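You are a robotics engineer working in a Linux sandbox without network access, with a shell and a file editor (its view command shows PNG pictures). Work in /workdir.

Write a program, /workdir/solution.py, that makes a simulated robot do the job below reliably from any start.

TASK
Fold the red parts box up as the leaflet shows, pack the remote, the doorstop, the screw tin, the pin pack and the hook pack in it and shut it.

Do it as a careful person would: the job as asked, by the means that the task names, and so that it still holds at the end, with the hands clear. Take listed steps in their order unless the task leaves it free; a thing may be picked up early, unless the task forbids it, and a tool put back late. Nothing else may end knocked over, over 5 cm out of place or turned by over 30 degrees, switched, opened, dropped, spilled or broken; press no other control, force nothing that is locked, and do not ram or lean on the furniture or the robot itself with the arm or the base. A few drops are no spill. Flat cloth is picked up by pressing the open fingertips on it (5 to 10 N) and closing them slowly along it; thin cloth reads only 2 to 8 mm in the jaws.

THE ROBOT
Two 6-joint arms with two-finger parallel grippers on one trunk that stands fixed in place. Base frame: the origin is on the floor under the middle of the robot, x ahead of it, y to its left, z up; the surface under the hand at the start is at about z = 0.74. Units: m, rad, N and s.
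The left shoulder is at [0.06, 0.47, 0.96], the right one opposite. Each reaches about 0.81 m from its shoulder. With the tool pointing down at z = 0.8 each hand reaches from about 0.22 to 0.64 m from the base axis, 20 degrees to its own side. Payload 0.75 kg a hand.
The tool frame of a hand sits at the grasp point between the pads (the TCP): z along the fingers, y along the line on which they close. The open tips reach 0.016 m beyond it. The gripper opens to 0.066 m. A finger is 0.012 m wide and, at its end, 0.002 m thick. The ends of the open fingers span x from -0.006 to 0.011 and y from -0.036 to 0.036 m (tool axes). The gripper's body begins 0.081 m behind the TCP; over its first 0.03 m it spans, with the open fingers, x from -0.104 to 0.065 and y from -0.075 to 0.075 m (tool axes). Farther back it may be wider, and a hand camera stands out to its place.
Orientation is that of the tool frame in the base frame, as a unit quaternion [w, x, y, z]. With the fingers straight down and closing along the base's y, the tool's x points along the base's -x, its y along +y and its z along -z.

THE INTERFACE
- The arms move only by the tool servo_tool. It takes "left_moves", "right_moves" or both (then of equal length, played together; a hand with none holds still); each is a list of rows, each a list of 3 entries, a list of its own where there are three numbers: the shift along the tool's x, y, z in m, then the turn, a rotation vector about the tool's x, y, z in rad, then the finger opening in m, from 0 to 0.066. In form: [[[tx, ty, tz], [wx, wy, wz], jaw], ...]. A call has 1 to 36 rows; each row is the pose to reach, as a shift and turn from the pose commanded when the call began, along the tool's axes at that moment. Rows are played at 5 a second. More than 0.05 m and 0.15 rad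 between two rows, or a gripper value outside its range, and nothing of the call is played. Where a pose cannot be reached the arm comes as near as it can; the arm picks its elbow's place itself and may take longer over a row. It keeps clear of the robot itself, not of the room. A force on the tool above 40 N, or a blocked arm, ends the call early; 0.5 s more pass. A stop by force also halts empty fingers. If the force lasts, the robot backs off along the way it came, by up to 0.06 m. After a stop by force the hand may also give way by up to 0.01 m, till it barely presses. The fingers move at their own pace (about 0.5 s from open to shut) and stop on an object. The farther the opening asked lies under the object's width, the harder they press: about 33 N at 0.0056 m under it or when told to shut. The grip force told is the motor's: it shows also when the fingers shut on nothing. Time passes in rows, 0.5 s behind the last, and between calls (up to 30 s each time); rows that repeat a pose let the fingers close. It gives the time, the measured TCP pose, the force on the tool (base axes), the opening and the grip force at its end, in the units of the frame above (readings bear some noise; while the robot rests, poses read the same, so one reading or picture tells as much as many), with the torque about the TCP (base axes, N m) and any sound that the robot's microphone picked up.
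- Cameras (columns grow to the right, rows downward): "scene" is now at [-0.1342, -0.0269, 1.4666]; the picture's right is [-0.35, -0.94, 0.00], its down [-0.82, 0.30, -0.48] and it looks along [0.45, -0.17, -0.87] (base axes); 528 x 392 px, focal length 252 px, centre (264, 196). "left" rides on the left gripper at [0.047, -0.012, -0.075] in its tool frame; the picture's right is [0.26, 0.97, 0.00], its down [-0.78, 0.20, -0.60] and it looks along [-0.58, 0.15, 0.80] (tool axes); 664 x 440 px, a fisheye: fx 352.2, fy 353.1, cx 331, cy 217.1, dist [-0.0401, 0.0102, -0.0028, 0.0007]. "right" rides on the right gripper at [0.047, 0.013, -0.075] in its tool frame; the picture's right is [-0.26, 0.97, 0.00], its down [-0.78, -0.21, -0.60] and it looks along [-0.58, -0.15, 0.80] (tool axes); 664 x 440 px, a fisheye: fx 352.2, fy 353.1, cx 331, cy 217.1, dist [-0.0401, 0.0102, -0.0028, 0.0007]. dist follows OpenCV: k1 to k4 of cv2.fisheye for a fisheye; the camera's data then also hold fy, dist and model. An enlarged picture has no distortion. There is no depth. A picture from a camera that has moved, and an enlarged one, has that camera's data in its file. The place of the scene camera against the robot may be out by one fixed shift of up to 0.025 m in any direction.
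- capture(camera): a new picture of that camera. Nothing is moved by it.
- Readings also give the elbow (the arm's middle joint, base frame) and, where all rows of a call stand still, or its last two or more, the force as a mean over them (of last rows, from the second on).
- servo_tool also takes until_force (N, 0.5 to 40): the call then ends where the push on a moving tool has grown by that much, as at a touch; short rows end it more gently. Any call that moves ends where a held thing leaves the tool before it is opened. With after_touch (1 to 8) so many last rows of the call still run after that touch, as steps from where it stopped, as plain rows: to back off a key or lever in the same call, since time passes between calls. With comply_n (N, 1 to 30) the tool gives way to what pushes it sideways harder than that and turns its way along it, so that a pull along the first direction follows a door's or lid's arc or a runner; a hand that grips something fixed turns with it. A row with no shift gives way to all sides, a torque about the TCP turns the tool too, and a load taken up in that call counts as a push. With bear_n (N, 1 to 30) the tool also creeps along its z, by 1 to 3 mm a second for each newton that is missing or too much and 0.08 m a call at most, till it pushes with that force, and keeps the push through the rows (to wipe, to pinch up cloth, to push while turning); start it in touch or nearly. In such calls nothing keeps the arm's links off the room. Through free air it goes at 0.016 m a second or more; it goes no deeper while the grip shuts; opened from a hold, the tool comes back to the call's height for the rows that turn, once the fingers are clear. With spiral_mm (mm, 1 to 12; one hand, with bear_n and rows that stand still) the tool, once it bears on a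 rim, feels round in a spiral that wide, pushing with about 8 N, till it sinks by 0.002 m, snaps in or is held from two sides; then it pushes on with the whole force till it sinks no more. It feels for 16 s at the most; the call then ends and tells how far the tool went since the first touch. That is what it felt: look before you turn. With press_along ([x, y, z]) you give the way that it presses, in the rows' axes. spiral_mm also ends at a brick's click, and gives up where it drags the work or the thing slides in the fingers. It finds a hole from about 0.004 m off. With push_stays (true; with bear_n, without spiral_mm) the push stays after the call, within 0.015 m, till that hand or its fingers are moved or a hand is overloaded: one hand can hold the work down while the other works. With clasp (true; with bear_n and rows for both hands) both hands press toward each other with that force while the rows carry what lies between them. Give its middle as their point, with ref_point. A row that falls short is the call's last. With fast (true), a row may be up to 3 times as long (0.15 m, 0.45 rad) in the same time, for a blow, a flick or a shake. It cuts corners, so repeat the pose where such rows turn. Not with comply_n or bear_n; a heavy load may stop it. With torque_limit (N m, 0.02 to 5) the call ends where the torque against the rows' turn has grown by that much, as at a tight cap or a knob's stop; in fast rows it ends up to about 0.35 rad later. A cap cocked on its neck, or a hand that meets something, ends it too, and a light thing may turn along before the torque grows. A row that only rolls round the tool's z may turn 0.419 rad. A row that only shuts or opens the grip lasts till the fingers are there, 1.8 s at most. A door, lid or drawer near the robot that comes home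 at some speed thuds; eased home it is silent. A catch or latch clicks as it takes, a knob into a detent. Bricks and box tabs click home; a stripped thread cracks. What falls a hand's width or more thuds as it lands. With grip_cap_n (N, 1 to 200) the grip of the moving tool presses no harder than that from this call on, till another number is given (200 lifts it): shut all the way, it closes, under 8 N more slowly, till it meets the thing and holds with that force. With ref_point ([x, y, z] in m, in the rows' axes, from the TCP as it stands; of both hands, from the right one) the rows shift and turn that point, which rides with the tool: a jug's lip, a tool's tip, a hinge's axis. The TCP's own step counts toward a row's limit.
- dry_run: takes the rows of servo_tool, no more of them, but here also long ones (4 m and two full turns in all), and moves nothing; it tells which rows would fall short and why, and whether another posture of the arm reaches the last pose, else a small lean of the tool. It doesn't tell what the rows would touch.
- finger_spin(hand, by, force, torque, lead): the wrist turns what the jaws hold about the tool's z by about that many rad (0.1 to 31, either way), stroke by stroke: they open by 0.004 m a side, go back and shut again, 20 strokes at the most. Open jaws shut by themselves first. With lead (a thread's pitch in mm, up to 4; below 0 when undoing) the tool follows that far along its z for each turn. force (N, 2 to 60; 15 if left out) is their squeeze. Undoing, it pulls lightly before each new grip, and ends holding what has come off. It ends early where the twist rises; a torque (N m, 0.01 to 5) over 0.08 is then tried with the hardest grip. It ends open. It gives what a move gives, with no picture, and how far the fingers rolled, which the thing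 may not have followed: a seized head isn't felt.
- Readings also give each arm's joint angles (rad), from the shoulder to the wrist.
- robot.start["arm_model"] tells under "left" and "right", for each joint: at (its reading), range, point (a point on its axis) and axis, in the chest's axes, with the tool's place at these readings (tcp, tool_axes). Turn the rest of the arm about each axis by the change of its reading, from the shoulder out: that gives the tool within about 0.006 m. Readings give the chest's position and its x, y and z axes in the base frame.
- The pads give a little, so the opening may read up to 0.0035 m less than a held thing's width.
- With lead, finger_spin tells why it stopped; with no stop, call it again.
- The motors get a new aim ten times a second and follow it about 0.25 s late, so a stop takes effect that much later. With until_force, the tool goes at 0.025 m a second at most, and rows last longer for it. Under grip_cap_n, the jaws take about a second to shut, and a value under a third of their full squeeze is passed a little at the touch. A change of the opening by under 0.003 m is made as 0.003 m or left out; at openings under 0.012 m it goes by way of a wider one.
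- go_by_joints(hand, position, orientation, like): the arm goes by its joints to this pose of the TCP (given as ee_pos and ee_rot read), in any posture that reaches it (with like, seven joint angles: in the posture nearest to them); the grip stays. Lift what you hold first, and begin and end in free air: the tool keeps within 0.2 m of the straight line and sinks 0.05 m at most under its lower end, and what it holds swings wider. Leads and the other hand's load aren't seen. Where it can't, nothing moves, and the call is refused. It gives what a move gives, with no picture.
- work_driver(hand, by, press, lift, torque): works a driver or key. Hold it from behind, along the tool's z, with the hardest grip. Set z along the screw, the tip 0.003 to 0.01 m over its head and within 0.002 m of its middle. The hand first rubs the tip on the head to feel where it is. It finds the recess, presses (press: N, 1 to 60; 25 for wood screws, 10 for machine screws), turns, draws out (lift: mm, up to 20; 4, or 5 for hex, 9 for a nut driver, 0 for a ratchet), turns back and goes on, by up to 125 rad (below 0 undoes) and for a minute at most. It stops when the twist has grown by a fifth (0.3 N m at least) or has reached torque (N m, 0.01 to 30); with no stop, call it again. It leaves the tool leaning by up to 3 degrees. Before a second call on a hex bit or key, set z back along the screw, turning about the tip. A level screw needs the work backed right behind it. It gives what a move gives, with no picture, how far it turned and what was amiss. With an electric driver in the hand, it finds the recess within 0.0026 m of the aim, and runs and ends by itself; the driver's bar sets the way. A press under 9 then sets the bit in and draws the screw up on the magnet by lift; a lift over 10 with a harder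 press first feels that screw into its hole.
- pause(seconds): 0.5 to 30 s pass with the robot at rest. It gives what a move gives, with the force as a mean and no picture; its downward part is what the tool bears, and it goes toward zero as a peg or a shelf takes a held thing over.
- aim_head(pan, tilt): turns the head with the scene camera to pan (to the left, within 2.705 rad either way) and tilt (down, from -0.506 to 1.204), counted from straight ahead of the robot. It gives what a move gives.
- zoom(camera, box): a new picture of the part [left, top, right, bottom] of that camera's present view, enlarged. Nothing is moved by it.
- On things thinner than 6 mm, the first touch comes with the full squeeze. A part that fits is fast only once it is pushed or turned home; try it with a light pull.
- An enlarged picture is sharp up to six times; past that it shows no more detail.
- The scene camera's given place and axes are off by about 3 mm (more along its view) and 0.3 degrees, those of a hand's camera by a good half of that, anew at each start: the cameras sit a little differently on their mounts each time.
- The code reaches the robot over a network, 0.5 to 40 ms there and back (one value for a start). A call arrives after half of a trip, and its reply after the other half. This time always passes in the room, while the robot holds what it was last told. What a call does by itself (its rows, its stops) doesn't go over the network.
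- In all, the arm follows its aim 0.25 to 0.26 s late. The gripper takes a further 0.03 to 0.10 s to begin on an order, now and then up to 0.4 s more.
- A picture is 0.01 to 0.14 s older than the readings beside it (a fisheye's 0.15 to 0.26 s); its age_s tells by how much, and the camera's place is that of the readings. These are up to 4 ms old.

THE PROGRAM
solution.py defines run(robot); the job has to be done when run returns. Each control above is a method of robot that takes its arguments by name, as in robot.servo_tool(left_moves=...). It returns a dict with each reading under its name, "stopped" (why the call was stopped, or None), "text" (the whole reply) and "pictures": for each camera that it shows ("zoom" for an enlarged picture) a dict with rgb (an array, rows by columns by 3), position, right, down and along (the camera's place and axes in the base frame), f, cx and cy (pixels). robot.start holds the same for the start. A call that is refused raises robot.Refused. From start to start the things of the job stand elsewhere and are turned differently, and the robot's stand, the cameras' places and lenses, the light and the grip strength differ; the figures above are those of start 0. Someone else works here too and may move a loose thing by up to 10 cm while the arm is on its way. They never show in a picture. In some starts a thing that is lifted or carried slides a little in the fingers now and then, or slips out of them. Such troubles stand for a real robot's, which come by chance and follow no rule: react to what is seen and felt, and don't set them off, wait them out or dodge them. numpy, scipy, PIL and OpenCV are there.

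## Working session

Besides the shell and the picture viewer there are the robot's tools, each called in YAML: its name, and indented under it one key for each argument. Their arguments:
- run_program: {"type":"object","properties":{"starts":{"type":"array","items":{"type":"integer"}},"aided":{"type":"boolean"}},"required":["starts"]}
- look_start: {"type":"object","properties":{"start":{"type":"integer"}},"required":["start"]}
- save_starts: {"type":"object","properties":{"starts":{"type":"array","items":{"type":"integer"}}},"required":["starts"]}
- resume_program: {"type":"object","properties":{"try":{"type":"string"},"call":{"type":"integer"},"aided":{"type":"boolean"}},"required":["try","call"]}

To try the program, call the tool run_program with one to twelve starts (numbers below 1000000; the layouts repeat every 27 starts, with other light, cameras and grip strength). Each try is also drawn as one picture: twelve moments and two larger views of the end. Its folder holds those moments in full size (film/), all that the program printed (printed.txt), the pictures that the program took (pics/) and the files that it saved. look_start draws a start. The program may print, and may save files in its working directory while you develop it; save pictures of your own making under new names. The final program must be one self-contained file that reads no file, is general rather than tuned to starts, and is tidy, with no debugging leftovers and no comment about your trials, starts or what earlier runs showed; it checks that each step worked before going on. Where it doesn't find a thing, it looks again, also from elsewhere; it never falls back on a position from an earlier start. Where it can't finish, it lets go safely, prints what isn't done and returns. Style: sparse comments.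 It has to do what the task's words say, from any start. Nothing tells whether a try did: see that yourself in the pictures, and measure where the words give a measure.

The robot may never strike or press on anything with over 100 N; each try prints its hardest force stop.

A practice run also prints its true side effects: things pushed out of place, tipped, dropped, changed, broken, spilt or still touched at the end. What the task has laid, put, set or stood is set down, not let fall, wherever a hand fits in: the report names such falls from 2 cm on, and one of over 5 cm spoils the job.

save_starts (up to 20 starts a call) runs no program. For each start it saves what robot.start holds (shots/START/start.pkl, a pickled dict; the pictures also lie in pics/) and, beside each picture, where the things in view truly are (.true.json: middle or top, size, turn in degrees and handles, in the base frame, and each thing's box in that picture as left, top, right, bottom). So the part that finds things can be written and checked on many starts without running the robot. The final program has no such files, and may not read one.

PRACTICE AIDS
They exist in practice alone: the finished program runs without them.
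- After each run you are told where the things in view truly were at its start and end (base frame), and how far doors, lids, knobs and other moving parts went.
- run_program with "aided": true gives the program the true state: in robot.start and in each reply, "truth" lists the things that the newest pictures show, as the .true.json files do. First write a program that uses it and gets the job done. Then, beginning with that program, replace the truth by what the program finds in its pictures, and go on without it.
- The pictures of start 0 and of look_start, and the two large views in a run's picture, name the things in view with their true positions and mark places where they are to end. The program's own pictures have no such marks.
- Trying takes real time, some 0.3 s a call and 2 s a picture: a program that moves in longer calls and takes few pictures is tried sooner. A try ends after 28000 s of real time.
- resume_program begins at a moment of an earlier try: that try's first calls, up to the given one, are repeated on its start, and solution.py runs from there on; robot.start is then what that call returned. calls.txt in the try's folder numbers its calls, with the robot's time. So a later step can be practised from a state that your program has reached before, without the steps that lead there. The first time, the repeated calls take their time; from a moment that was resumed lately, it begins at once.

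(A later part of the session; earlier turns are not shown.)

View /tmp/m.png

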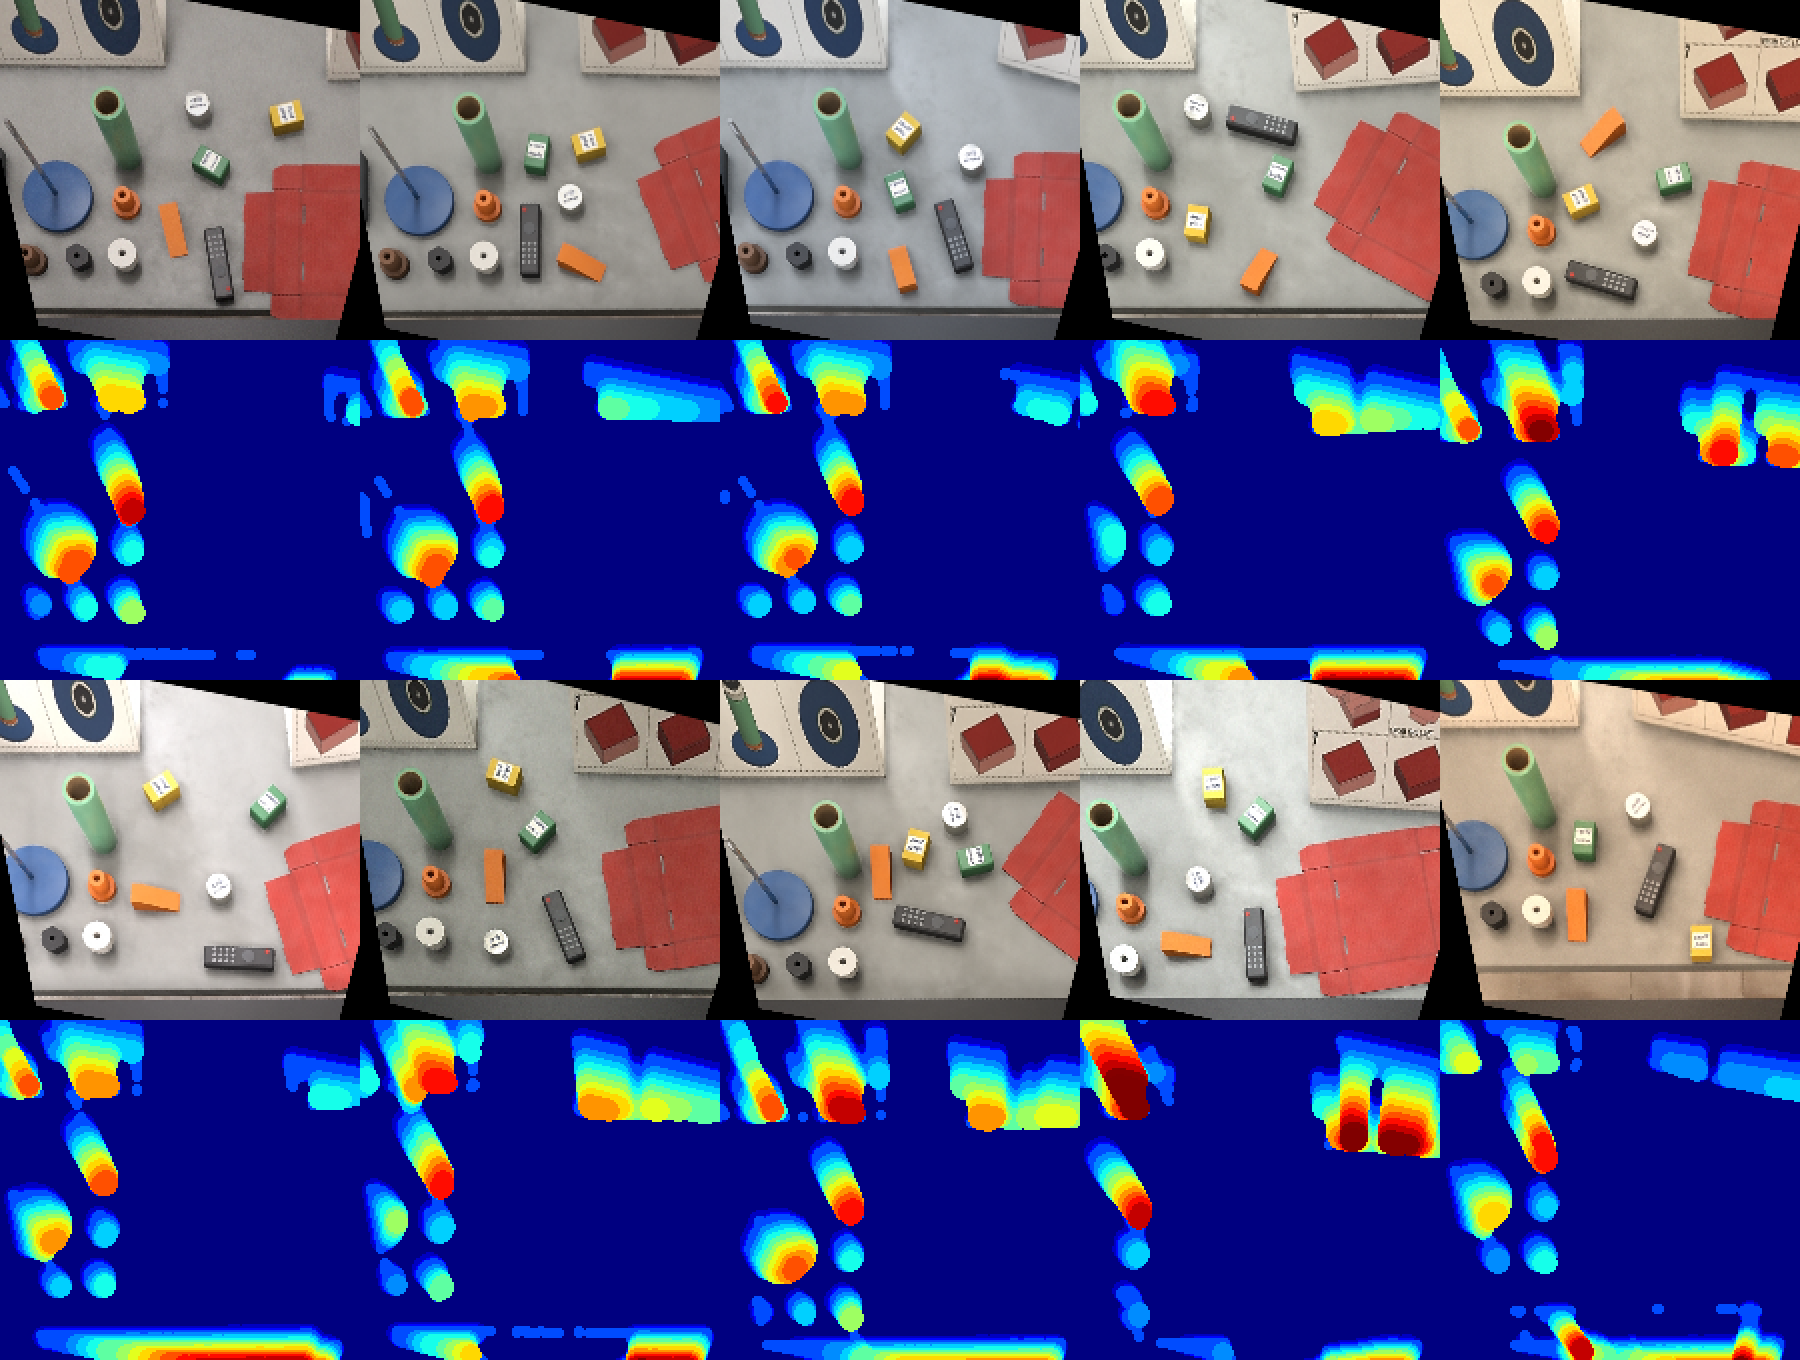

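```bash
cd /workdir; wc -l src/*.py dev/dbg.py; cat go.sh; cat src/10_geom.py src/20_arm.py
```

```text
  164 src/10_geom.py
  300 src/20_arm.py
  116 src/30_blank.py
   60 src/35_survey.py
   55 src/40_box.py
  168 src/42_track.py
  131 src/44_items.py
  273 src/50_fold.py
   77 src/60_front.py
  225 src/65_pack.py
  124 src/70_lid.py
  120 src/80_job.py
   92 dev/dbg.py
 1905 total
#!/bin/bash
cd /workdir; cat src/*.py dev/dbg.py dev/$1.py > solution.py; python3 -m py_compile solution.py
import contextlib
import itertools
import re

import cv2
import numpy as np
from scipy import ndimage
from scipy.spatial.transform import Rotation

TABLE = 0.74
OPEN = 0.066
TIP = 0.016
GAP = 0.002
PAD_SLOPE = np.tan(np.radians(5.5))
EX, EY, EZ = np.eye(3)
inv = np.linalg.inv
norm = np.linalg.norm


class Failed(Exception):
    pass


class Stopped(Failed):
    pass


def skew(a):
    return np.array([[0, -a[2], a[1]], [a[2], 0, -a[0]], [-a[1], a[0], 0]])


def rotvec(v):
    a = norm(v)
    if a < 1e-12:
        return np.eye(3)
    k = skew(np.asarray(v) / a)
    return np.eye(3) + np.sin(a) * k + (1 - np.cos(a)) * k @ k


def logrot(R):
    return Rotation.from_matrix(R).as_rotvec()


def turn(axis, degrees):
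    return rotvec(np.asarray(axis, float) * np.radians(degrees))


def pose(p=(0, 0, 0), R=np.eye(3)):
    M = np.eye(4)
    M[:3, :3] = R
    M[:3, 3] = p
    return M


def about(point, axis, degrees):
    R = turn(axis, degrees)
    return pose(point - R @ point, R)


def apply(M, X):
    return np.asarray(X) @ M[:3, :3].T + M[:3, 3]


def unit(v):
    return np.asarray(v, float) / norm(v)


def axes(z, y):
    z = unit(z)
    y = unit(y - z * np.dot(y, z))
    return np.c_[np.cross(y, z), y, z]


def flat_pose(x, y, yaw):
    return pose([x, y, TABLE], rotvec([0, 0, yaw]))


def yaw_of(M):
    return np.arctan2(M[1, 0], M[0, 0])


def cosd(a):
    return np.cos(np.radians(a))


def sind(a):
    return np.sin(np.radians(a))


def wrap(a, period=2 * np.pi):
    return (a + period / 2) % period - period / 2


def fit(off, x, soft, steps=4):
    """Gauss-Newton on off(x) = (residuals, prior terms); residuals beyond soft count less."""
    x = np.array(x, float)
    for _ in range(steps):
        r, prior = off(x)
        both = np.r_[r, prior]
        J = np.array([np.concatenate(off(x + d)) - both for d in np.eye(len(x)) * 1e-5]).T / 1e-5
        weight = np.r_[1 / (1 + (r / soft) ** 2), np.ones(len(prior))]
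        information = J.T @ (J * weight[:, None])
        x -= np.linalg.solve(information + 1e-6 * np.eye(len(x)), J.T @ (weight * both))
    return x, off(x)[0], information


DOWN = axes(-EZ, EY)


class View:
    """A picture with its camera."""

    def __init__(self, pic):
        self.rgb = pic['rgb']
        U, _, V = np.linalg.svd(np.c_[pic['right'], pic['down'], pic['along']])
        self.M = pose(pic['position'], U @ V)
        self.f = np.array([pic['f'], pic.get('fy', pic['f'])])
        self.c = np.array([pic['cx'], pic['cy']])
        self.k = pic['dist'] if pic.get('model') == 'fisheye' else None
        f = self.rgb.astype(np.float32)
        self.lum = f.mean(2)
        self.red = cv2.GaussianBlur(f[..., 0] - (f[..., 1] + f[..., 2]) / 2, (0, 0), 0.7)
        f = cv2.GaussianBlur(f, (0, 0), 0.6)
        self.tint = (f[..., 0] - f[..., 1]) / (f[..., 0] + f[..., 1] + 15)
        dark = (self.tint < 0.2) & (f[..., 0] < 0.55 * np.percentile(f[..., 0], 75))
        self.dark = ndimage.maximum_filter(ndimage.minimum_filter(dark, 5), 11).astype(np.float32)

    def bend(self, t):
        k, t2 = self.k, t * t
        return t * (1 + t2 * (k[0] + t2 * (k[1] + t2 * (k[2] + t2 * k[3]))))

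    def project(self, X, M=None):
        M = self.M if M is None else M
        d = (X - M[:3, 3]) @ M[:3, :3]
        if self.k is None:
            s = 1 / np.maximum(d[..., 2], 1e-3)
        else:
            r = np.maximum(np.hypot(d[..., 0], d[..., 1]), 1e-9)
            s = self.bend(np.minimum(np.arctan2(r, d[..., 2]), 1.6)) / r
        return d[..., :2] * s[..., None] * self.f + self.c

    def rays(self, uv):
        m = (np.asarray(uv, float) - self.c) / self.f
        r = np.maximum(norm(m, axis=-1, keepdims=True), 1e-9)
        t = np.arctan(r) if self.k is None else r
        for _ in range(0 if self.k is None else 6):
            t = t + r - self.bend(t)
        return np.concatenate([m / r * np.sin(t), np.cos(t)], -1) @ self.M[:3, :3].T

    def on_plane(self, uv, z):
        d = self.rays(uv)
        return self.M[:3, 3] + d * (z - self.M[2, 3]) / d[..., 2:]

    def holds(self, uv, margin=0):
        h, w = self.lum.shape
        return (uv[..., 0] > margin) & (uv[..., 0] < w - margin) & (uv[..., 1] > margin) & (uv[..., 1] < h - margin)

    def warp(self, X):
        uv = self.project(X).astype(np.float32)
        return cv2.remap(self.rgb, uv[..., 0] - 0.5, uv[..., 1] - 0.5, cv2.INTER_LINEAR), self.holds(uv, 1)


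def sample(image, uv):
    return ndimage.map_coordinates(image, [uv[..., 1] - 0.5, uv[..., 0] - 0.5], order=1, mode='nearest')


JOINTS = [0, 1, 3, 4, 5, 6]
STRAIGHT, WRIST_STRAIGHT = 0.3, 0.15
STIFFNESS = np.array([50, 265, 227, 60, 70, 20])
NO_PUSH = np.zeros(6)
# Joint offsets, tool shift and turn, base shift and turn, sag under gravity.
ERROR_SPREAD = np.array([.02, .015, .015, .04, .04, .03] + [.003] * 3 + [.015] * 3 + [.01] * 3 + [.006] * 3
                        + [.03, .03, .12, .12])


def finger_outline():
    """Points on the outline of the open fingers, with the way along it and the way out."""
    rows = []
    for side in (-1, 1):
        for back in np.arange(0.002, 0.023, 0.002):
            y = side * (0.0325 + back * PAD_SLOPE)
            rows.append([[-0.0005 - 0.35 * back, y, TIP - back], [0.35, -side * PAD_SLOPE, 1], -EX])
            rows.append([[0.009 + 0.32 * back, y, TIP - back], [-0.32, -side * PAD_SLOPE, 1], EX])
        rows += [[[x, side * 0.0326, 0.015], EX, EZ] for x in np.arange(0, 0.007, 0.001)]
    return np.array(rows).transpose(1, 0, 2)


def across_edge(view, M, X, along, out):
    """Pixels of edge points and their outward normals in the picture."""
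    uv = view.project(X, M)
    d = view.project(X + 1e-3 * along, M) - uv
    n = np.c_[d[:, 1], -d[:, 0]] / (norm(d, axis=1)[:, None] + 1e-9)
    return uv, n * np.sign(((view.project(X + 1e-3 * out, M) - uv) * n).sum(1))[:, None]


def mount_error(view):
    """How far a hand's camera sits from its given place, from the open fingers in its picture."""
    X, along, out = finger_outline()
    lum, shift = cv2.GaussianBlur(view.lum, (0, 0), 0.7), np.zeros(3)
    for reach in (16, 10, 6, 4, 3):
        uv, n = across_edge(view, pose(shift) @ view.mount, X, along, out)
        s = np.arange(-reach - 1, reach + 1.1, 0.25)
        line = sample(lum, uv[:, None] + s[None, :, None] * n[:, None])
        rise = line[:, 8:] - line[:, :-8]
        contrast = rise / (line[:, :-8] + 30)
        rise[abs(np.arange(rise.shape[1]) - contrast.argmax(1)[:, None]) > 6] = 0
        found, good = uv + s[rise.argmax(1) + 4, None] * n, contrast.max(1) > 0.25
        shift, left, _ = fit(lambda x: (((view.project(X, pose(x) @ view.mount) - found) * n).sum(1)[good], x / 0.001),
                             shift, reach / 5, 2)
    return shift if (abs(left) < 0.8).sum() > 0.7 * len(X) else None


class Arm:
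    """Kinematics of one arm, with the errors of its readings and the lag of its soft joints."""

    def __init__(self, name, start):
        m = start['arm_model'][name]
        chest = np.array(start['chest position'])
        self.name = name
        self.at = np.array(m['at'])[JOINTS]
        self.points = np.array(m['point'])[JOINTS] + chest
        self.axes = np.array([unit(m['axis'][j]) for j in JOINTS])
        self.limits = np.array(m['range'])[JOINTS]
        self.cross = [(skew(a), skew(a) @ skew(a)) for a in self.axes]
        U, _, V = np.linalg.svd(np.array(m['tool_axes']).T)
        self.home = pose(np.array(m['tcp']) + chest, U @ V)
        self.error = np.zeros(len(ERROR_SPREAD))
        self.lag = np.array([[0, .0022], [.045, .012], [.026, .008], [.03, .003], [.035, .003], [0, .003]])
        self.lag_notes = []
        self.mount_errors = []
        self.slide = np.zeros(6)
        self.trim = np.zeros(6)
        self.read(start)
        self.jaw = min(max(self.width, 0), OPEN)
        self.restart()

    def read(self, reply):
        self.q = np.array(reply[self.name + '_joint angles'])[JOINTS]
        w, x, y, z = reply[self.name + '_ee_rot']
        self.reading = pose(reply[self.name + '_ee_pos'], Rotation.from_quat([x, y, z, w]).as_matrix())
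        M, J, _, _ = self.chain(self.q)
        off = np.r_[self.reading[:3, 3] - M[:3, 3], 0.1 * logrot(self.reading[:3, :3] @ M[:3, :3].T)]
        J[3:] *= 0.1
        self.q = self.q + np.linalg.solve(J.T @ J + 0.03 * np.eye(6), J.T @ off)
        self.width = reply[self.name + '_grip_width']
        self.squeeze = reply[self.name + '_finger_force']
        self.force = np.array(reply[self.name + '_ft_force'])
        self.torque = np.array(reply[self.name + '_wrist_torque'])

    def restart(self):
        self.command = self.reading.copy()
        self.q_goal = self.q.copy()
        self.goal = self.where()
        self.push = NO_PUSH

    def chain(self, q):
        R, p = np.eye(3), np.zeros(3)
        A, P = np.empty((6, 3)), np.empty((6, 3))
        for j, d in enumerate(q - self.at):
            A[j], P[j] = R @ self.axes[j], R @ self.points[j] + p
            R = R @ (np.eye(3) + np.sin(d) * self.cross[j][0] + (1 - np.cos(d)) * self.cross[j][1])
            p = P[j] - R @ self.points[j]
        M = pose(p, R) @ self.home
        return M, np.r_[np.cross(A, M[:3, 3] - P).T, A.T], A, P

    def levers(self, q):
        M, _, A, P = self.chain(q)
        d = M[:3, 3] - 0.12 * M[:3, 2] - P
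        d[1] = 0.7 * d[1] + 0.6 * (P[2] - P[1])
        return (A[:, 1] * d[:, 0] - A[:, 0] * d[:, 1]) * [0, 1, 1, 1, 1, 0]

    def true_pose(self, q, error=None, levers=None):
        e = self.error if error is None else error
        levers = self.levers(q) if levers is None else levers
        M = self.chain(q + e[:6] + np.r_[0, e[18:], 0] * levers)[0] @ pose(e[6:9], rotvec(e[9:12]))
        R = rotvec(e[15:18])
        return pose(e[12:15] + self.points[1] - R @ self.points[1], R) @ M

    def where(self):
        return self.true_pose(self.q)

    def camera(self, view):
        return pose(np.median(self.mount_errors or [np.zeros(3)], axis=0)) @ view.mount

    def solve(self, M, q):
        """Joint readings at which the tool truly is at M, and by how much that falls short."""
        for _ in range(40):
            F = self.true_pose(q)
            off = np.r_[M[:3, 3] - F[:3, 3], 0.3 * logrot(M[:3, :3] @ F[:3, :3].T)]
            miss = norm(off)
            if miss < 5e-5:
                break
            J = self.chain(q + self.error[:6])[1]
            J[3:] *= 0.3
            step = np.linalg.solve(J.T @ J + (1e-6 + 0.02 * miss ** 2) * np.eye(6), J.T @ off)
            q = np.clip(q + step * min(1, 0.4 / abs(step).max()), self.limits[:, 0], self.limits[:, 1])
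        return q, miss

    def posture(self, way):
        """Joints in which to begin a way of poses, and its ease: below zero where it cannot be followed."""
        d = way[0][:3, 3] - self.points[0]
        q = np.array([np.arctan2(d[1], d[0]) * self.axes[0, 2], 0.6, 1.5, 0, 1, 0])
        R = self.chain(q)[0][:3, :3].T @ way[0][:3, :3]
        q[5] = np.arctan2(R[1, 0] - R[0, 1], R[0, 0] + R[1, 1]) * np.sign(self.axes[5] @ self.home[:3, 2])
        first, ease = None, 1
        for M in way[:1] + [M for A, B in zip(way, way[1:]) for M in between(A, B, 0.04, 0.2)]:
            q, miss = self.solve(M, q)
            first = q if first is None else first
            room = np.minimum(q - self.limits[:, 0], self.limits[:, 1] - q).min()
            ease = min(ease, room, q[2] - STRAIGHT, abs(q[4]) - WRIST_STRAIGHT) if miss < 0.001 else min(ease, -0.1 - miss)
            if ease < -0.1:
                break
        return first, ease

    def aim(self, q, slide, push=NO_PUSH):
        """The command that brings the joints to q while the tool pushes with a force and a torque."""
        bent = self.chain(q)[1].T @ push / STIFFNESS
        return self.chain(q - self.lag[:, 0] * self.levers(q) + self.lag[:, 1] * slide + self.trim + bent)[0]

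    def note_lag(self):
        """Refit gravity sag and friction from where a free move came to rest."""
        X = np.c_[self.levers(self.q_goal), -self.slide]
        self.lag_notes.append((X, self.q - self.q_goal - self.trim + (X * self.lag).sum(1), self.lag.copy()))
        X, y, lags = map(np.array, zip(*self.lag_notes))
        weight = 0.004 / np.array([0.015, 0.003])
        for j in range(6):
            A = np.r_[X[:, j], np.diag(weight)]
            self.lag[j] = np.linalg.lstsq(A, np.r_[y[:, j], weight * lags[0, j]], rcond=None)[0]


def between(A, B, step, twist, least=1):
    d = logrot(A[:3, :3].T @ B[:3, :3])
    n = max(1, int(np.ceil(max(norm(B[:3, 3] - A[:3, 3]) / step, norm(d) / twist, least) - 1e-6)))
    return [pose(A[:3, 3] + (B[:3, 3] - A[:3, 3]) * k / n, A[:3, :3] @ rotvec(d * k / n)) for k in range(1, n + 1)]


class Rig:
    """The robot, moved in true poses."""

    def __init__(self, robot):
        self.robot = robot
        self.left, self.right = self.arms = [Arm(name, robot.start) for name in ('left', 'right')]
        self.scene_shift = np.eye(4)
        self.clicks = 0

    def ask(self, call, **arguments):
        try:
            reply = getattr(self.robot, call)(**arguments)
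        except self.robot.Refused as why:
            raise Stopped(str(why))
        self.reply, self.clock = reply, reply['clock']  # dbg
        self.clicks += str(reply.get('heard')).count('click')
        for arm in self.arms:
            arm.read(reply)
        return reply

    def travel(self, arm, M, q):
        """Free move by the joints to M, in the posture nearest to q."""
        q, miss = arm.solve(M, q)
        if miss > 0.002:
            raise Stopped('a pose is out of reach')
        arm.slide, arm.trim = np.clip((q - arm.q) / 0.02, -1, 1), np.zeros(6)
        aim = arm.aim(q, arm.slide)
        x, y, z, w = Rotation.from_matrix(aim[:3, :3]).as_quat()
        why = self.ask('go_by_joints', hand=arm.name, position=aim[:3, 3].tolist(), orientation=[w, x, y, z],
                       like=np.insert(q, 2, 0).tolist())['stopped']
        arm.command, arm.goal, arm.q_goal, arm.push = aim, M, q, NO_PUSH
        if why:
            arm.restart()
            raise Stopped(why)

    def plan(self, arm, way, step, twist):
        rows, A, jaw, q, slide, push = [], arm.goal, arm.jaw, arm.q_goal, arm.slide, arm.push
        for item in way:
            B, to_jaw, to_push = (*item, NO_PUSH)[:3] if isinstance(item, tuple) else (item, jaw, NO_PUSH)
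            line = between(A, B, step, twist, norm(to_push[:3] - push[:3]) / 7)
            for k, M in enumerate(line):
                q_next, miss = arm.solve(M, q)
                if miss > 0.004:
                    raise Stopped('a pose is out of reach')
                slide = np.clip(slide * 0.985 + (q_next - q) / 0.003, -1, 1)
                q, t = q_next, (k + 1) / len(line)
                now = push + (to_push - push) * t
                rows.append((arm.aim(q, slide, now), np.clip(jaw + (to_jaw - jaw) * t, 0, OPEN), M, q, slide, now))
            A, jaw, push = B, to_jaw, to_push
        return rows

    def play(self, plans, **options):
        moves = {}
        for arm, rows in plans.items():
            steps = [inv(arm.command) @ row[0] for row in rows]
            moves[arm.name + '_moves'] = [[S[:3, 3].tolist(), logrot(S[:3, :3]).tolist(), float(row[1])] for S, row in zip(steps, rows)]
        why = self.ask('servo_tool', **moves, **options)['stopped']
        for arm, rows in plans.items():
            arm.command, arm.jaw, arm.goal, arm.q_goal, arm.slide, arm.push = rows[-1]
        return why

    def move(self, arm, way, step=0.015, twist=0.08, carrying=False, **options):
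        """Lead the tool through poses or (pose, opening, push) tuples."""
        rows = self.plan(arm, way, step, twist)
        while rows:
            part, rows = rows[:36], rows[36:]
            why = self.play({arm: part}, **options)
            if why and (carrying or 'left the tool' not in why):
                arm.restart()
                raise Stopped(why)
            if why:
                done = int(re.search(r'row (\d+)', why).group(1))
                arm.command, row = arm.reading.copy(), part[done - 1]
                rows = [(M, *row[1:]) for M in between(arm.command, row[0], 0.015, 0.08)] + part[done:] + rows

    def move_both(self, left_way, right_way):
        """Lead both tools through ways of equal length, one row a step."""
        why = self.play({arm: self.plan(arm, way, 1, 1) for arm, way in zip(self.arms, (left_way, right_way))})
        if why:
            for arm in self.arms:
                arm.restart()
            raise Stopped(why)

    def pause(self, seconds):
        self.ask('pause', seconds=seconds)

    def settle(self, arm, within=0.001, tries=3):
        """In free air: trim the aim until the tool rests at its goal."""
        for _ in range(tries):
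            if norm(apply(arm.where(), EZ * TIP) - apply(arm.goal, EZ * TIP)) < within:
                return
            off = arm.q_goal - arm.q
            arm.trim = np.clip(arm.trim + 0.8 * off, -0.02, 0.02)
            arm.slide = np.clip(arm.slide + off / 0.003, -1, 1)
            self.move(arm, [arm.goal])

    def hand_view(self, arm):
        view = View(self.robot.capture(camera=arm.name)['pictures'][arm.name])
        view.arm, view.q = arm, arm.q.copy()
        view.mount = inv(arm.chain(arm.q)[0]) @ view.M
        if arm.width > OPEN - 0.0005 and len(arm.mount_errors) < 9:
            arm.mount_errors += [e for e in [mount_error(view)] if e is not None]
        view.M = arm.where() @ arm.camera(view)
        return view

    def aim_head(self, X):
        d = X - self.robot.start['pictures']['scene']['position']
        self.ask('aim_head', pan=float(np.arctan2(d[1], d[0])), tilt=float(np.arctan2(-d[2], norm(d[:2]))))
        return self.scene_view()

    def scene_view(self):
        self.wide = View(self.robot.capture(camera='scene')['pictures']['scene'])
        self.wide.M = self.scene_shift @ self.wide.M
        self.wide.given = inv(self.scene_shift) @ self.wide.M
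        return self.wide

    def zoom(self, X, margin=4):
        """Enlarged scene picture that holds the points X."""
        uv = self.wide.project(np.asarray(X), self.scene_shift @ self.wide.given)
        h, w = self.wide.lum.shape
        half = min(max(np.max(np.ptp(uv, axis=0) / [w, h]) / 2 + margin / w, 1 / 12), 0.5) * np.array([w, h])
        middle = np.clip((uv.min(0) + uv.max(0)) / 2, half, [w, h] - half)
        reply = self.robot.zoom(camera='scene', box=[int(round(v)) for v in (*(middle - half), *(middle + half))])
        self.last = reply  # dbg
        view = View(reply['pictures']['zoom'])
        view.arm, view.given = None, view.M
        view.M = self.scene_shift @ view.M
        return view
```

```bash
cd /workdir; cat src/30_blank.py src/35_survey.py src/40_box.py
```

```text
# The blank's frame: origin under the middle of its floor, y toward the front wall, z up.
CARD = 0.003
SIDE, FRONT, WALL = 0.1015, 0.0915, 0.0532
EAR_HINGE, EAR_END, RIM, INNER, INNER_END = 0.0882, 0.1485, 0.1446, 0.1515, 0.2027
WING, WING_END, FLAP, FLAP_END = 0.0963, 0.1421, 0.318, 0.3633
HALF_OUTLINE = [(0.038, INNER_END), (0.039, 0.2057), (0.072, 0.2057), (0.073, INNER_END), (0.096, INNER_END),
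                (0.099, 0.147), (0.1025, RIM), (0.105, 0.1483), (0.1425, 0.1483), (0.1527, 0.129), (0.1527, 0.089),
                (0.1547, 0.089), (0.1547, -0.089), (0.1527, -0.089), (0.1527, -0.129), (0.1427, -0.1486),
                (0.105, -0.1486), (0.0975, -RIM), (0.0965, -0.151), (0.1052, -0.1544), (0.1153, -0.1604),
                (0.1253, -0.1713), (0.1341, -0.185), (WING_END, -0.201), (WING_END, -0.2944), (0.0975, -0.312),
                (0.0975, -0.319), (0.0924, -0.319), (0.0804, -FLAP_END)]
OUTLINE = np.array(HALF_OUTLINE + [(-x, y) for x, y in HALF_OUTLINE[::-1]])


def edge_points(corners, step=0.004):
    """Points along a clockwise polygon, with their outward normals."""
    points, normals = [], []
    for a, b in zip(corners, np.roll(corners, -1, 0)):
        length = norm(b - a)
        if length > 0.012:
            d = (b - a) / length
            for t in np.linspace(0.003, length - 0.003, int(length / step)):
                points.append([*(a + d * t), CARD])
                normals.append([-d[1], d[0], 0])
    return np.array(points), np.array(normals)


EDGE, EDGE_OUT = edge_points(OUTLINE)


def find_edges(view, M, X, out, reach):
    """Where the card's edge shows near the points X, for a camera at M: indices, pixels, normals."""
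    uv, n = across_edge(view, M, X, np.cross(out, EZ), out)
    s = np.arange(-reach - 1, reach + 1.1, 0.5)
    red = sample(view.red, uv[:, None] + s[None, :, None] * n[:, None])
    drop = red[:, :-4] - red[:, 4:]
    k, i = drop[:, 1:-1].argmax(1) + 1, np.arange(len(uv))
    a, b, c = drop[i, k - 1], drop[i, k], drop[i, k + 1]
    found = uv + (s[k + 2] + np.clip(0.25 * (a - c) / np.minimum(a - 2 * b + c, -1e-6), -0.5, 0.5))[:, None] * n
    inside = sample(view.red, found - 4 * n)
    good = ((b > 0.3 * inside) & (inside > 30) & view.holds(found, 8) & ((X - M[:3, 3]) @ M[:3, 2] > 0.02)
            & (sample(view.lum, found + 6 * n) > 0.6 * sample(view.lum, found - 4 * n)))
    return i[good], found[good], n[good]


def fit_camera(view, B):
    """The camera's pose in the frame of the flat blank, which is near B, and the fit's information."""
    M = inv(B) @ view.M
    for reach in (40, 28, 18, 10, 6, 4):
        i, found, n = find_edges(view, M, EDGE, EDGE_OUT, reach)
        if len(i) < 50:
            return None

        def off(x):
            uv = view.project(EDGE[i], M @ pose(x[:3], rotvec(x[3:])))
            return ((uv - found) * n).sum(1), np.r_[x[:3] * 20, x[3:] * 2] * reach
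        x, left, information = fit(off, np.zeros(6), max(reach / 6, 0.5))
        M = M @ pose(x[:3], rotvec(x[3:]))
    close = abs(left) < 1
    return (M, information) if close.mean() > 0.7 and close.sum() > 50 else None


def is_red(rgb):
    r, g, b = np.moveaxis(rgb.astype(np.float32), -1, 0)
    return (r > 1.55 * g + 4) & (r > 1.5 * b + 4) & (g - b < 0.2 * (r - b) + 4)


def table_grid(cell, z=TABLE, x=(0.05, 0.9), y=(-0.85, 0.6)):
    xs, ys = np.meshgrid(np.arange(*x, cell), np.arange(*y, cell), indexing='ij')
    return np.stack([xs, ys, np.full(xs.shape, z)], -1)


def search_blank(view):
    """Best match of the flat blank's outline with the red on the table, and the share of it that is red."""
    cell, half = 0.005, 80
    grid = table_grid(cell)
    rgb, seen = view.warp(grid)
    red = is_red(rgb) & seen
    hidden = ~seen | (rgb.max(-1) < 0.5 * np.median(rgb[red][:, 0]) if red.any() else False)
    score = np.where(red, 1, np.where(hidden, 0, -1)).astype(np.float32)
    best = (-1,)
    for yaw in np.radians(np.arange(0, 360, 2)):
        shape = np.zeros((2 * half + 1,) * 2, np.uint8)
        corners = OUTLINE @ rotvec([0, 0, yaw])[:2, :2].T / cell + half
        cv2.fillPoly(shape, [np.round(corners[:, ::-1] * 8).astype(np.int32)], 1, shift=3)
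        match = cv2.filter2D(score, -1, shape.astype(np.float32), borderType=cv2.BORDER_CONSTANT) / shape.sum()
        i, j = np.unravel_index(match.argmax(), match.shape)
        best = max(best, (match[i, j], *grid[i, j, :2], wrap(yaw)))
    return flat_pose(*best[1:]), best[0]


def twist_between(A, B):
    D = inv(A) @ B
    return np.r_[D[:3, 3], logrot(D[:3, :3])]


def calibrate(rig, sightings, B):
    """Fit the arms' errors and the blank's pose to the camera poses seen from the flat blank."""
    n = len(ERROR_SPREAD)
    floor = np.diag([0.0005] * 3 + [0.002] * 3) ** 2
    notes = [(rig.arms.index(v.arm), v, v.arm.levers(v.q), M, np.linalg.cholesky(inv(inv(H + np.eye(6)) + floor)).T)
             for v, M, H in sightings]

    def off(x):
        blank = flat_pose(*x[-3:])
        parts = [W @ twist_between(blank @ M, v.arm.true_pose(v.q, x[k * n:k * n + n], levers) @ v.arm.camera(v))
                 for k, v, levers, M, W in notes]
        return np.concatenate(parts), x[:2 * n] / np.tile(ERROR_SPREAD, 2)
    x = np.r_[rig.left.error, rig.right.error, B[:2, 3], yaw_of(B)]
    x, left, _ = fit(off, fit(off, x, 30, 2)[0], 3, 2)
    for k, arm in enumerate(rig.arms):
        arm.error = x[k * n:k * n + n]
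        arm.goal = arm.true_pose(arm.q_goal)
    return flat_pose(*x[-3:]), left.reshape(-1, 6)


PARKED = {'left': (0.22, 0.42, 1.08), 'right': (0.3, -0.62, 1.08)}


def leaning(arm, p, tilt, spin=0, side=0):
    """The hand at p, tilted away from its shoulder; without spin its camera looks the same way."""
    out = unit((p - arm.points[0]) * [1, 1, 0])
    across = np.cross(EZ, out)
    return turn(out, side) @ turn(across, -tilt) @ turn(EZ, spin) @ axes(-EZ, across)


def park(rig, arm):
    M = pose(PARKED[arm.name], DOWN)
    if norm(arm.goal - M) > 0.01:
        rig.travel(arm, M, arm.posture([M])[0])


def viewpoints(arm, B):
    """Varied poses from which a hand's camera sees the flat blank."""
    if arm.name == 'right':
        places = [(-.08, -.08, .24, 0, -40, 0), (-.02, -.16, .18, -15, 50, 0), (0, 0, .17, 0, 135, 0),
                  (0, -.03, .18, -15, 70, -20), (-.03, -.25, .16, -20, 10, 15), (-.06, 0, .16, 10, -35, 25),
                  (0, .02, .16, 15, -115, 15), (0, -.1, .15, 25, -85, -10), (-.05, -.1, .18, -15, -40, -20)]
    else:
        places = [(-.05, .2, .17, 0, 0, 0), (-.07, .09, .14, 40, 90, 0), (.05, .16, .15, 35, -90, 0),
                  (-.02, .1, .17, 30, 150, 0), (.08, .38, .2, 15, -35, 0), (-.1, .33, .17, -10, 25, 0),
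                  (0, .25, .19, 10, 0, 25), (0, .22, .18, 10, -45, -20)]
    for x, y, height, tilt, spin, side in places:
        p = apply(B, [x, y, height])
        p[0] = np.clip(p[0], 0.28, 0.46)
        out = (p - arm.points[0]) * [1, 1, 0]
        p -= unit(out) * max(norm(out) - 0.55 - 0.2 * sind(tilt), 0)
        yield pose(p, leaning(arm, p, tilt, spin, side))


def survey(rig):
    """Find the flat blank and, by looking at it, calibrate both arms and the scene camera."""
    for arm in rig.arms:
        park(rig, arm)
    B, _ = search_blank(rig.aim_head(np.array([0.42, -0.12, TABLE])))
    whole, sightings = rig.zoom(apply(B, EDGE), 10), []
    for arm in rig.arms[::-1]:
        for M in viewpoints(arm, B):
            q, ease = arm.posture([M])
            if ease < 0:
                print('skip', arm.name, ease)  # dbg
                continue
            rig.travel(arm, M, q)
            arm.note_lag()
            rig.move(arm, [arm.goal])
            view = rig.hand_view(arm)
            found = fit_camera(view, B)
            if found:
                sightings.append((view, *found))
        B, left = calibrate(rig, sightings, B)
        print('B', B[:2, 3], np.degrees(yaw_of(B)), len(sightings), np.round(left.std(0), 1), np.round(arm.error * 1000))  # dbg
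        park(rig, arm)
    rig.scene_shift = B @ fit_camera(whole, B)[0] @ inv(whole.given)
    return Box(B)


def mirrored(points):
    return points + [(-x, y) for x, y in points[::-1]]


def panel_table():
    """name: parent, a point of its crease, the way from there to its free edge, its corners; all as it lies flat."""
    table = {
        'floor': (None, (0, 0), (0, 1), mirrored([(SIDE, FRONT), (SIDE, -FRONT)])),
        'front': ('floor', (0, FRONT), (0, 1), mirrored([(0.1025, RIM), (0.1025, FRONT)])),
        'top': ('front', (0, RIM), (0, 1), mirrored([(0.099, INNER), (0.099, RIM)])),
        'inner': ('top', (0, INNER), (0, 1), mirrored(HALF_OUTLINE[:5] + [(0.099, INNER)])),
        'back': ('floor', (0, -FRONT), (0, -1), mirrored([(0.1025, -FRONT), (0.1025, -RIM)])),
        'lid': ('back', (0, -RIM), (0, -1), mirrored([(0.0975, -RIM), (0.0975, -FLAP)])),
        'flap': ('lid', (0, -FLAP), (0, -1), mirrored([(0.0924, -FLAP), (0.0804, -FLAP_END)]))}
    ear = [(0.105, EAR_HINGE), (0.105, EAR_END), (0.1425, EAR_END), (0.1527, 0.129), (0.1527, EAR_HINGE)]
    side = [(SIDE, 0.089), (SIDE + WALL, 0.089), (SIDE + WALL, -0.089), (SIDE, -0.089)]
    wing = HALF_OUTLINE[18:26]
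    for name, s in (('near', -1), ('far', 1)):
        table[name] = ('floor', (s * SIDE, 0), (s, 0), [(s * x, y) for x, y in side][::s])
        table[name + ' wing'] = ('lid', (s * WING, -0.248), (s, 0), [(s * x, y) for x, y in wing][::s])
        for end, e in (('front', 1), ('back', -1)):
            table[f'{name} {end} ear'] = (name, (s * 0.128, e * EAR_HINGE), (0, e),
                                          [(s * x, e * y) for x, y in ear][::s * e])
    return {name: (parent, np.array([*at, CARD / 2]), np.array([*out, 0.]), np.array(corners))
            for name, (parent, at, out, corners) in table.items()}


PANELS = panel_table()


class Box:
    """Pose of the floor and angles of the creases, in degrees."""

    def __init__(self, B):
        self.B = B
        self.angle = dict.fromkeys(PANELS, 0.)
        self.fixed = set()

    def but(self, B, angles):
        other = Box(B)
        other.angle, other.fixed = {**self.angle, **angles}, self.fixed
        return other

    def frames(self):
        frames = {None: self.B}
        for name, (parent, at, out, _) in PANELS.items():
            frames[name] = frames[parent] @ about(at, np.cross(out, EZ), self.angle[name])
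        return frames

    def crease(self, name):
        """Frame on a crease: x along it, y toward the unfolded panel, z off the parent's inner face."""
        parent, at, out, _ = PANELS[name]
        return self.frames()[parent] @ pose(at, np.c_[np.cross(out, EZ), out, EZ])
```

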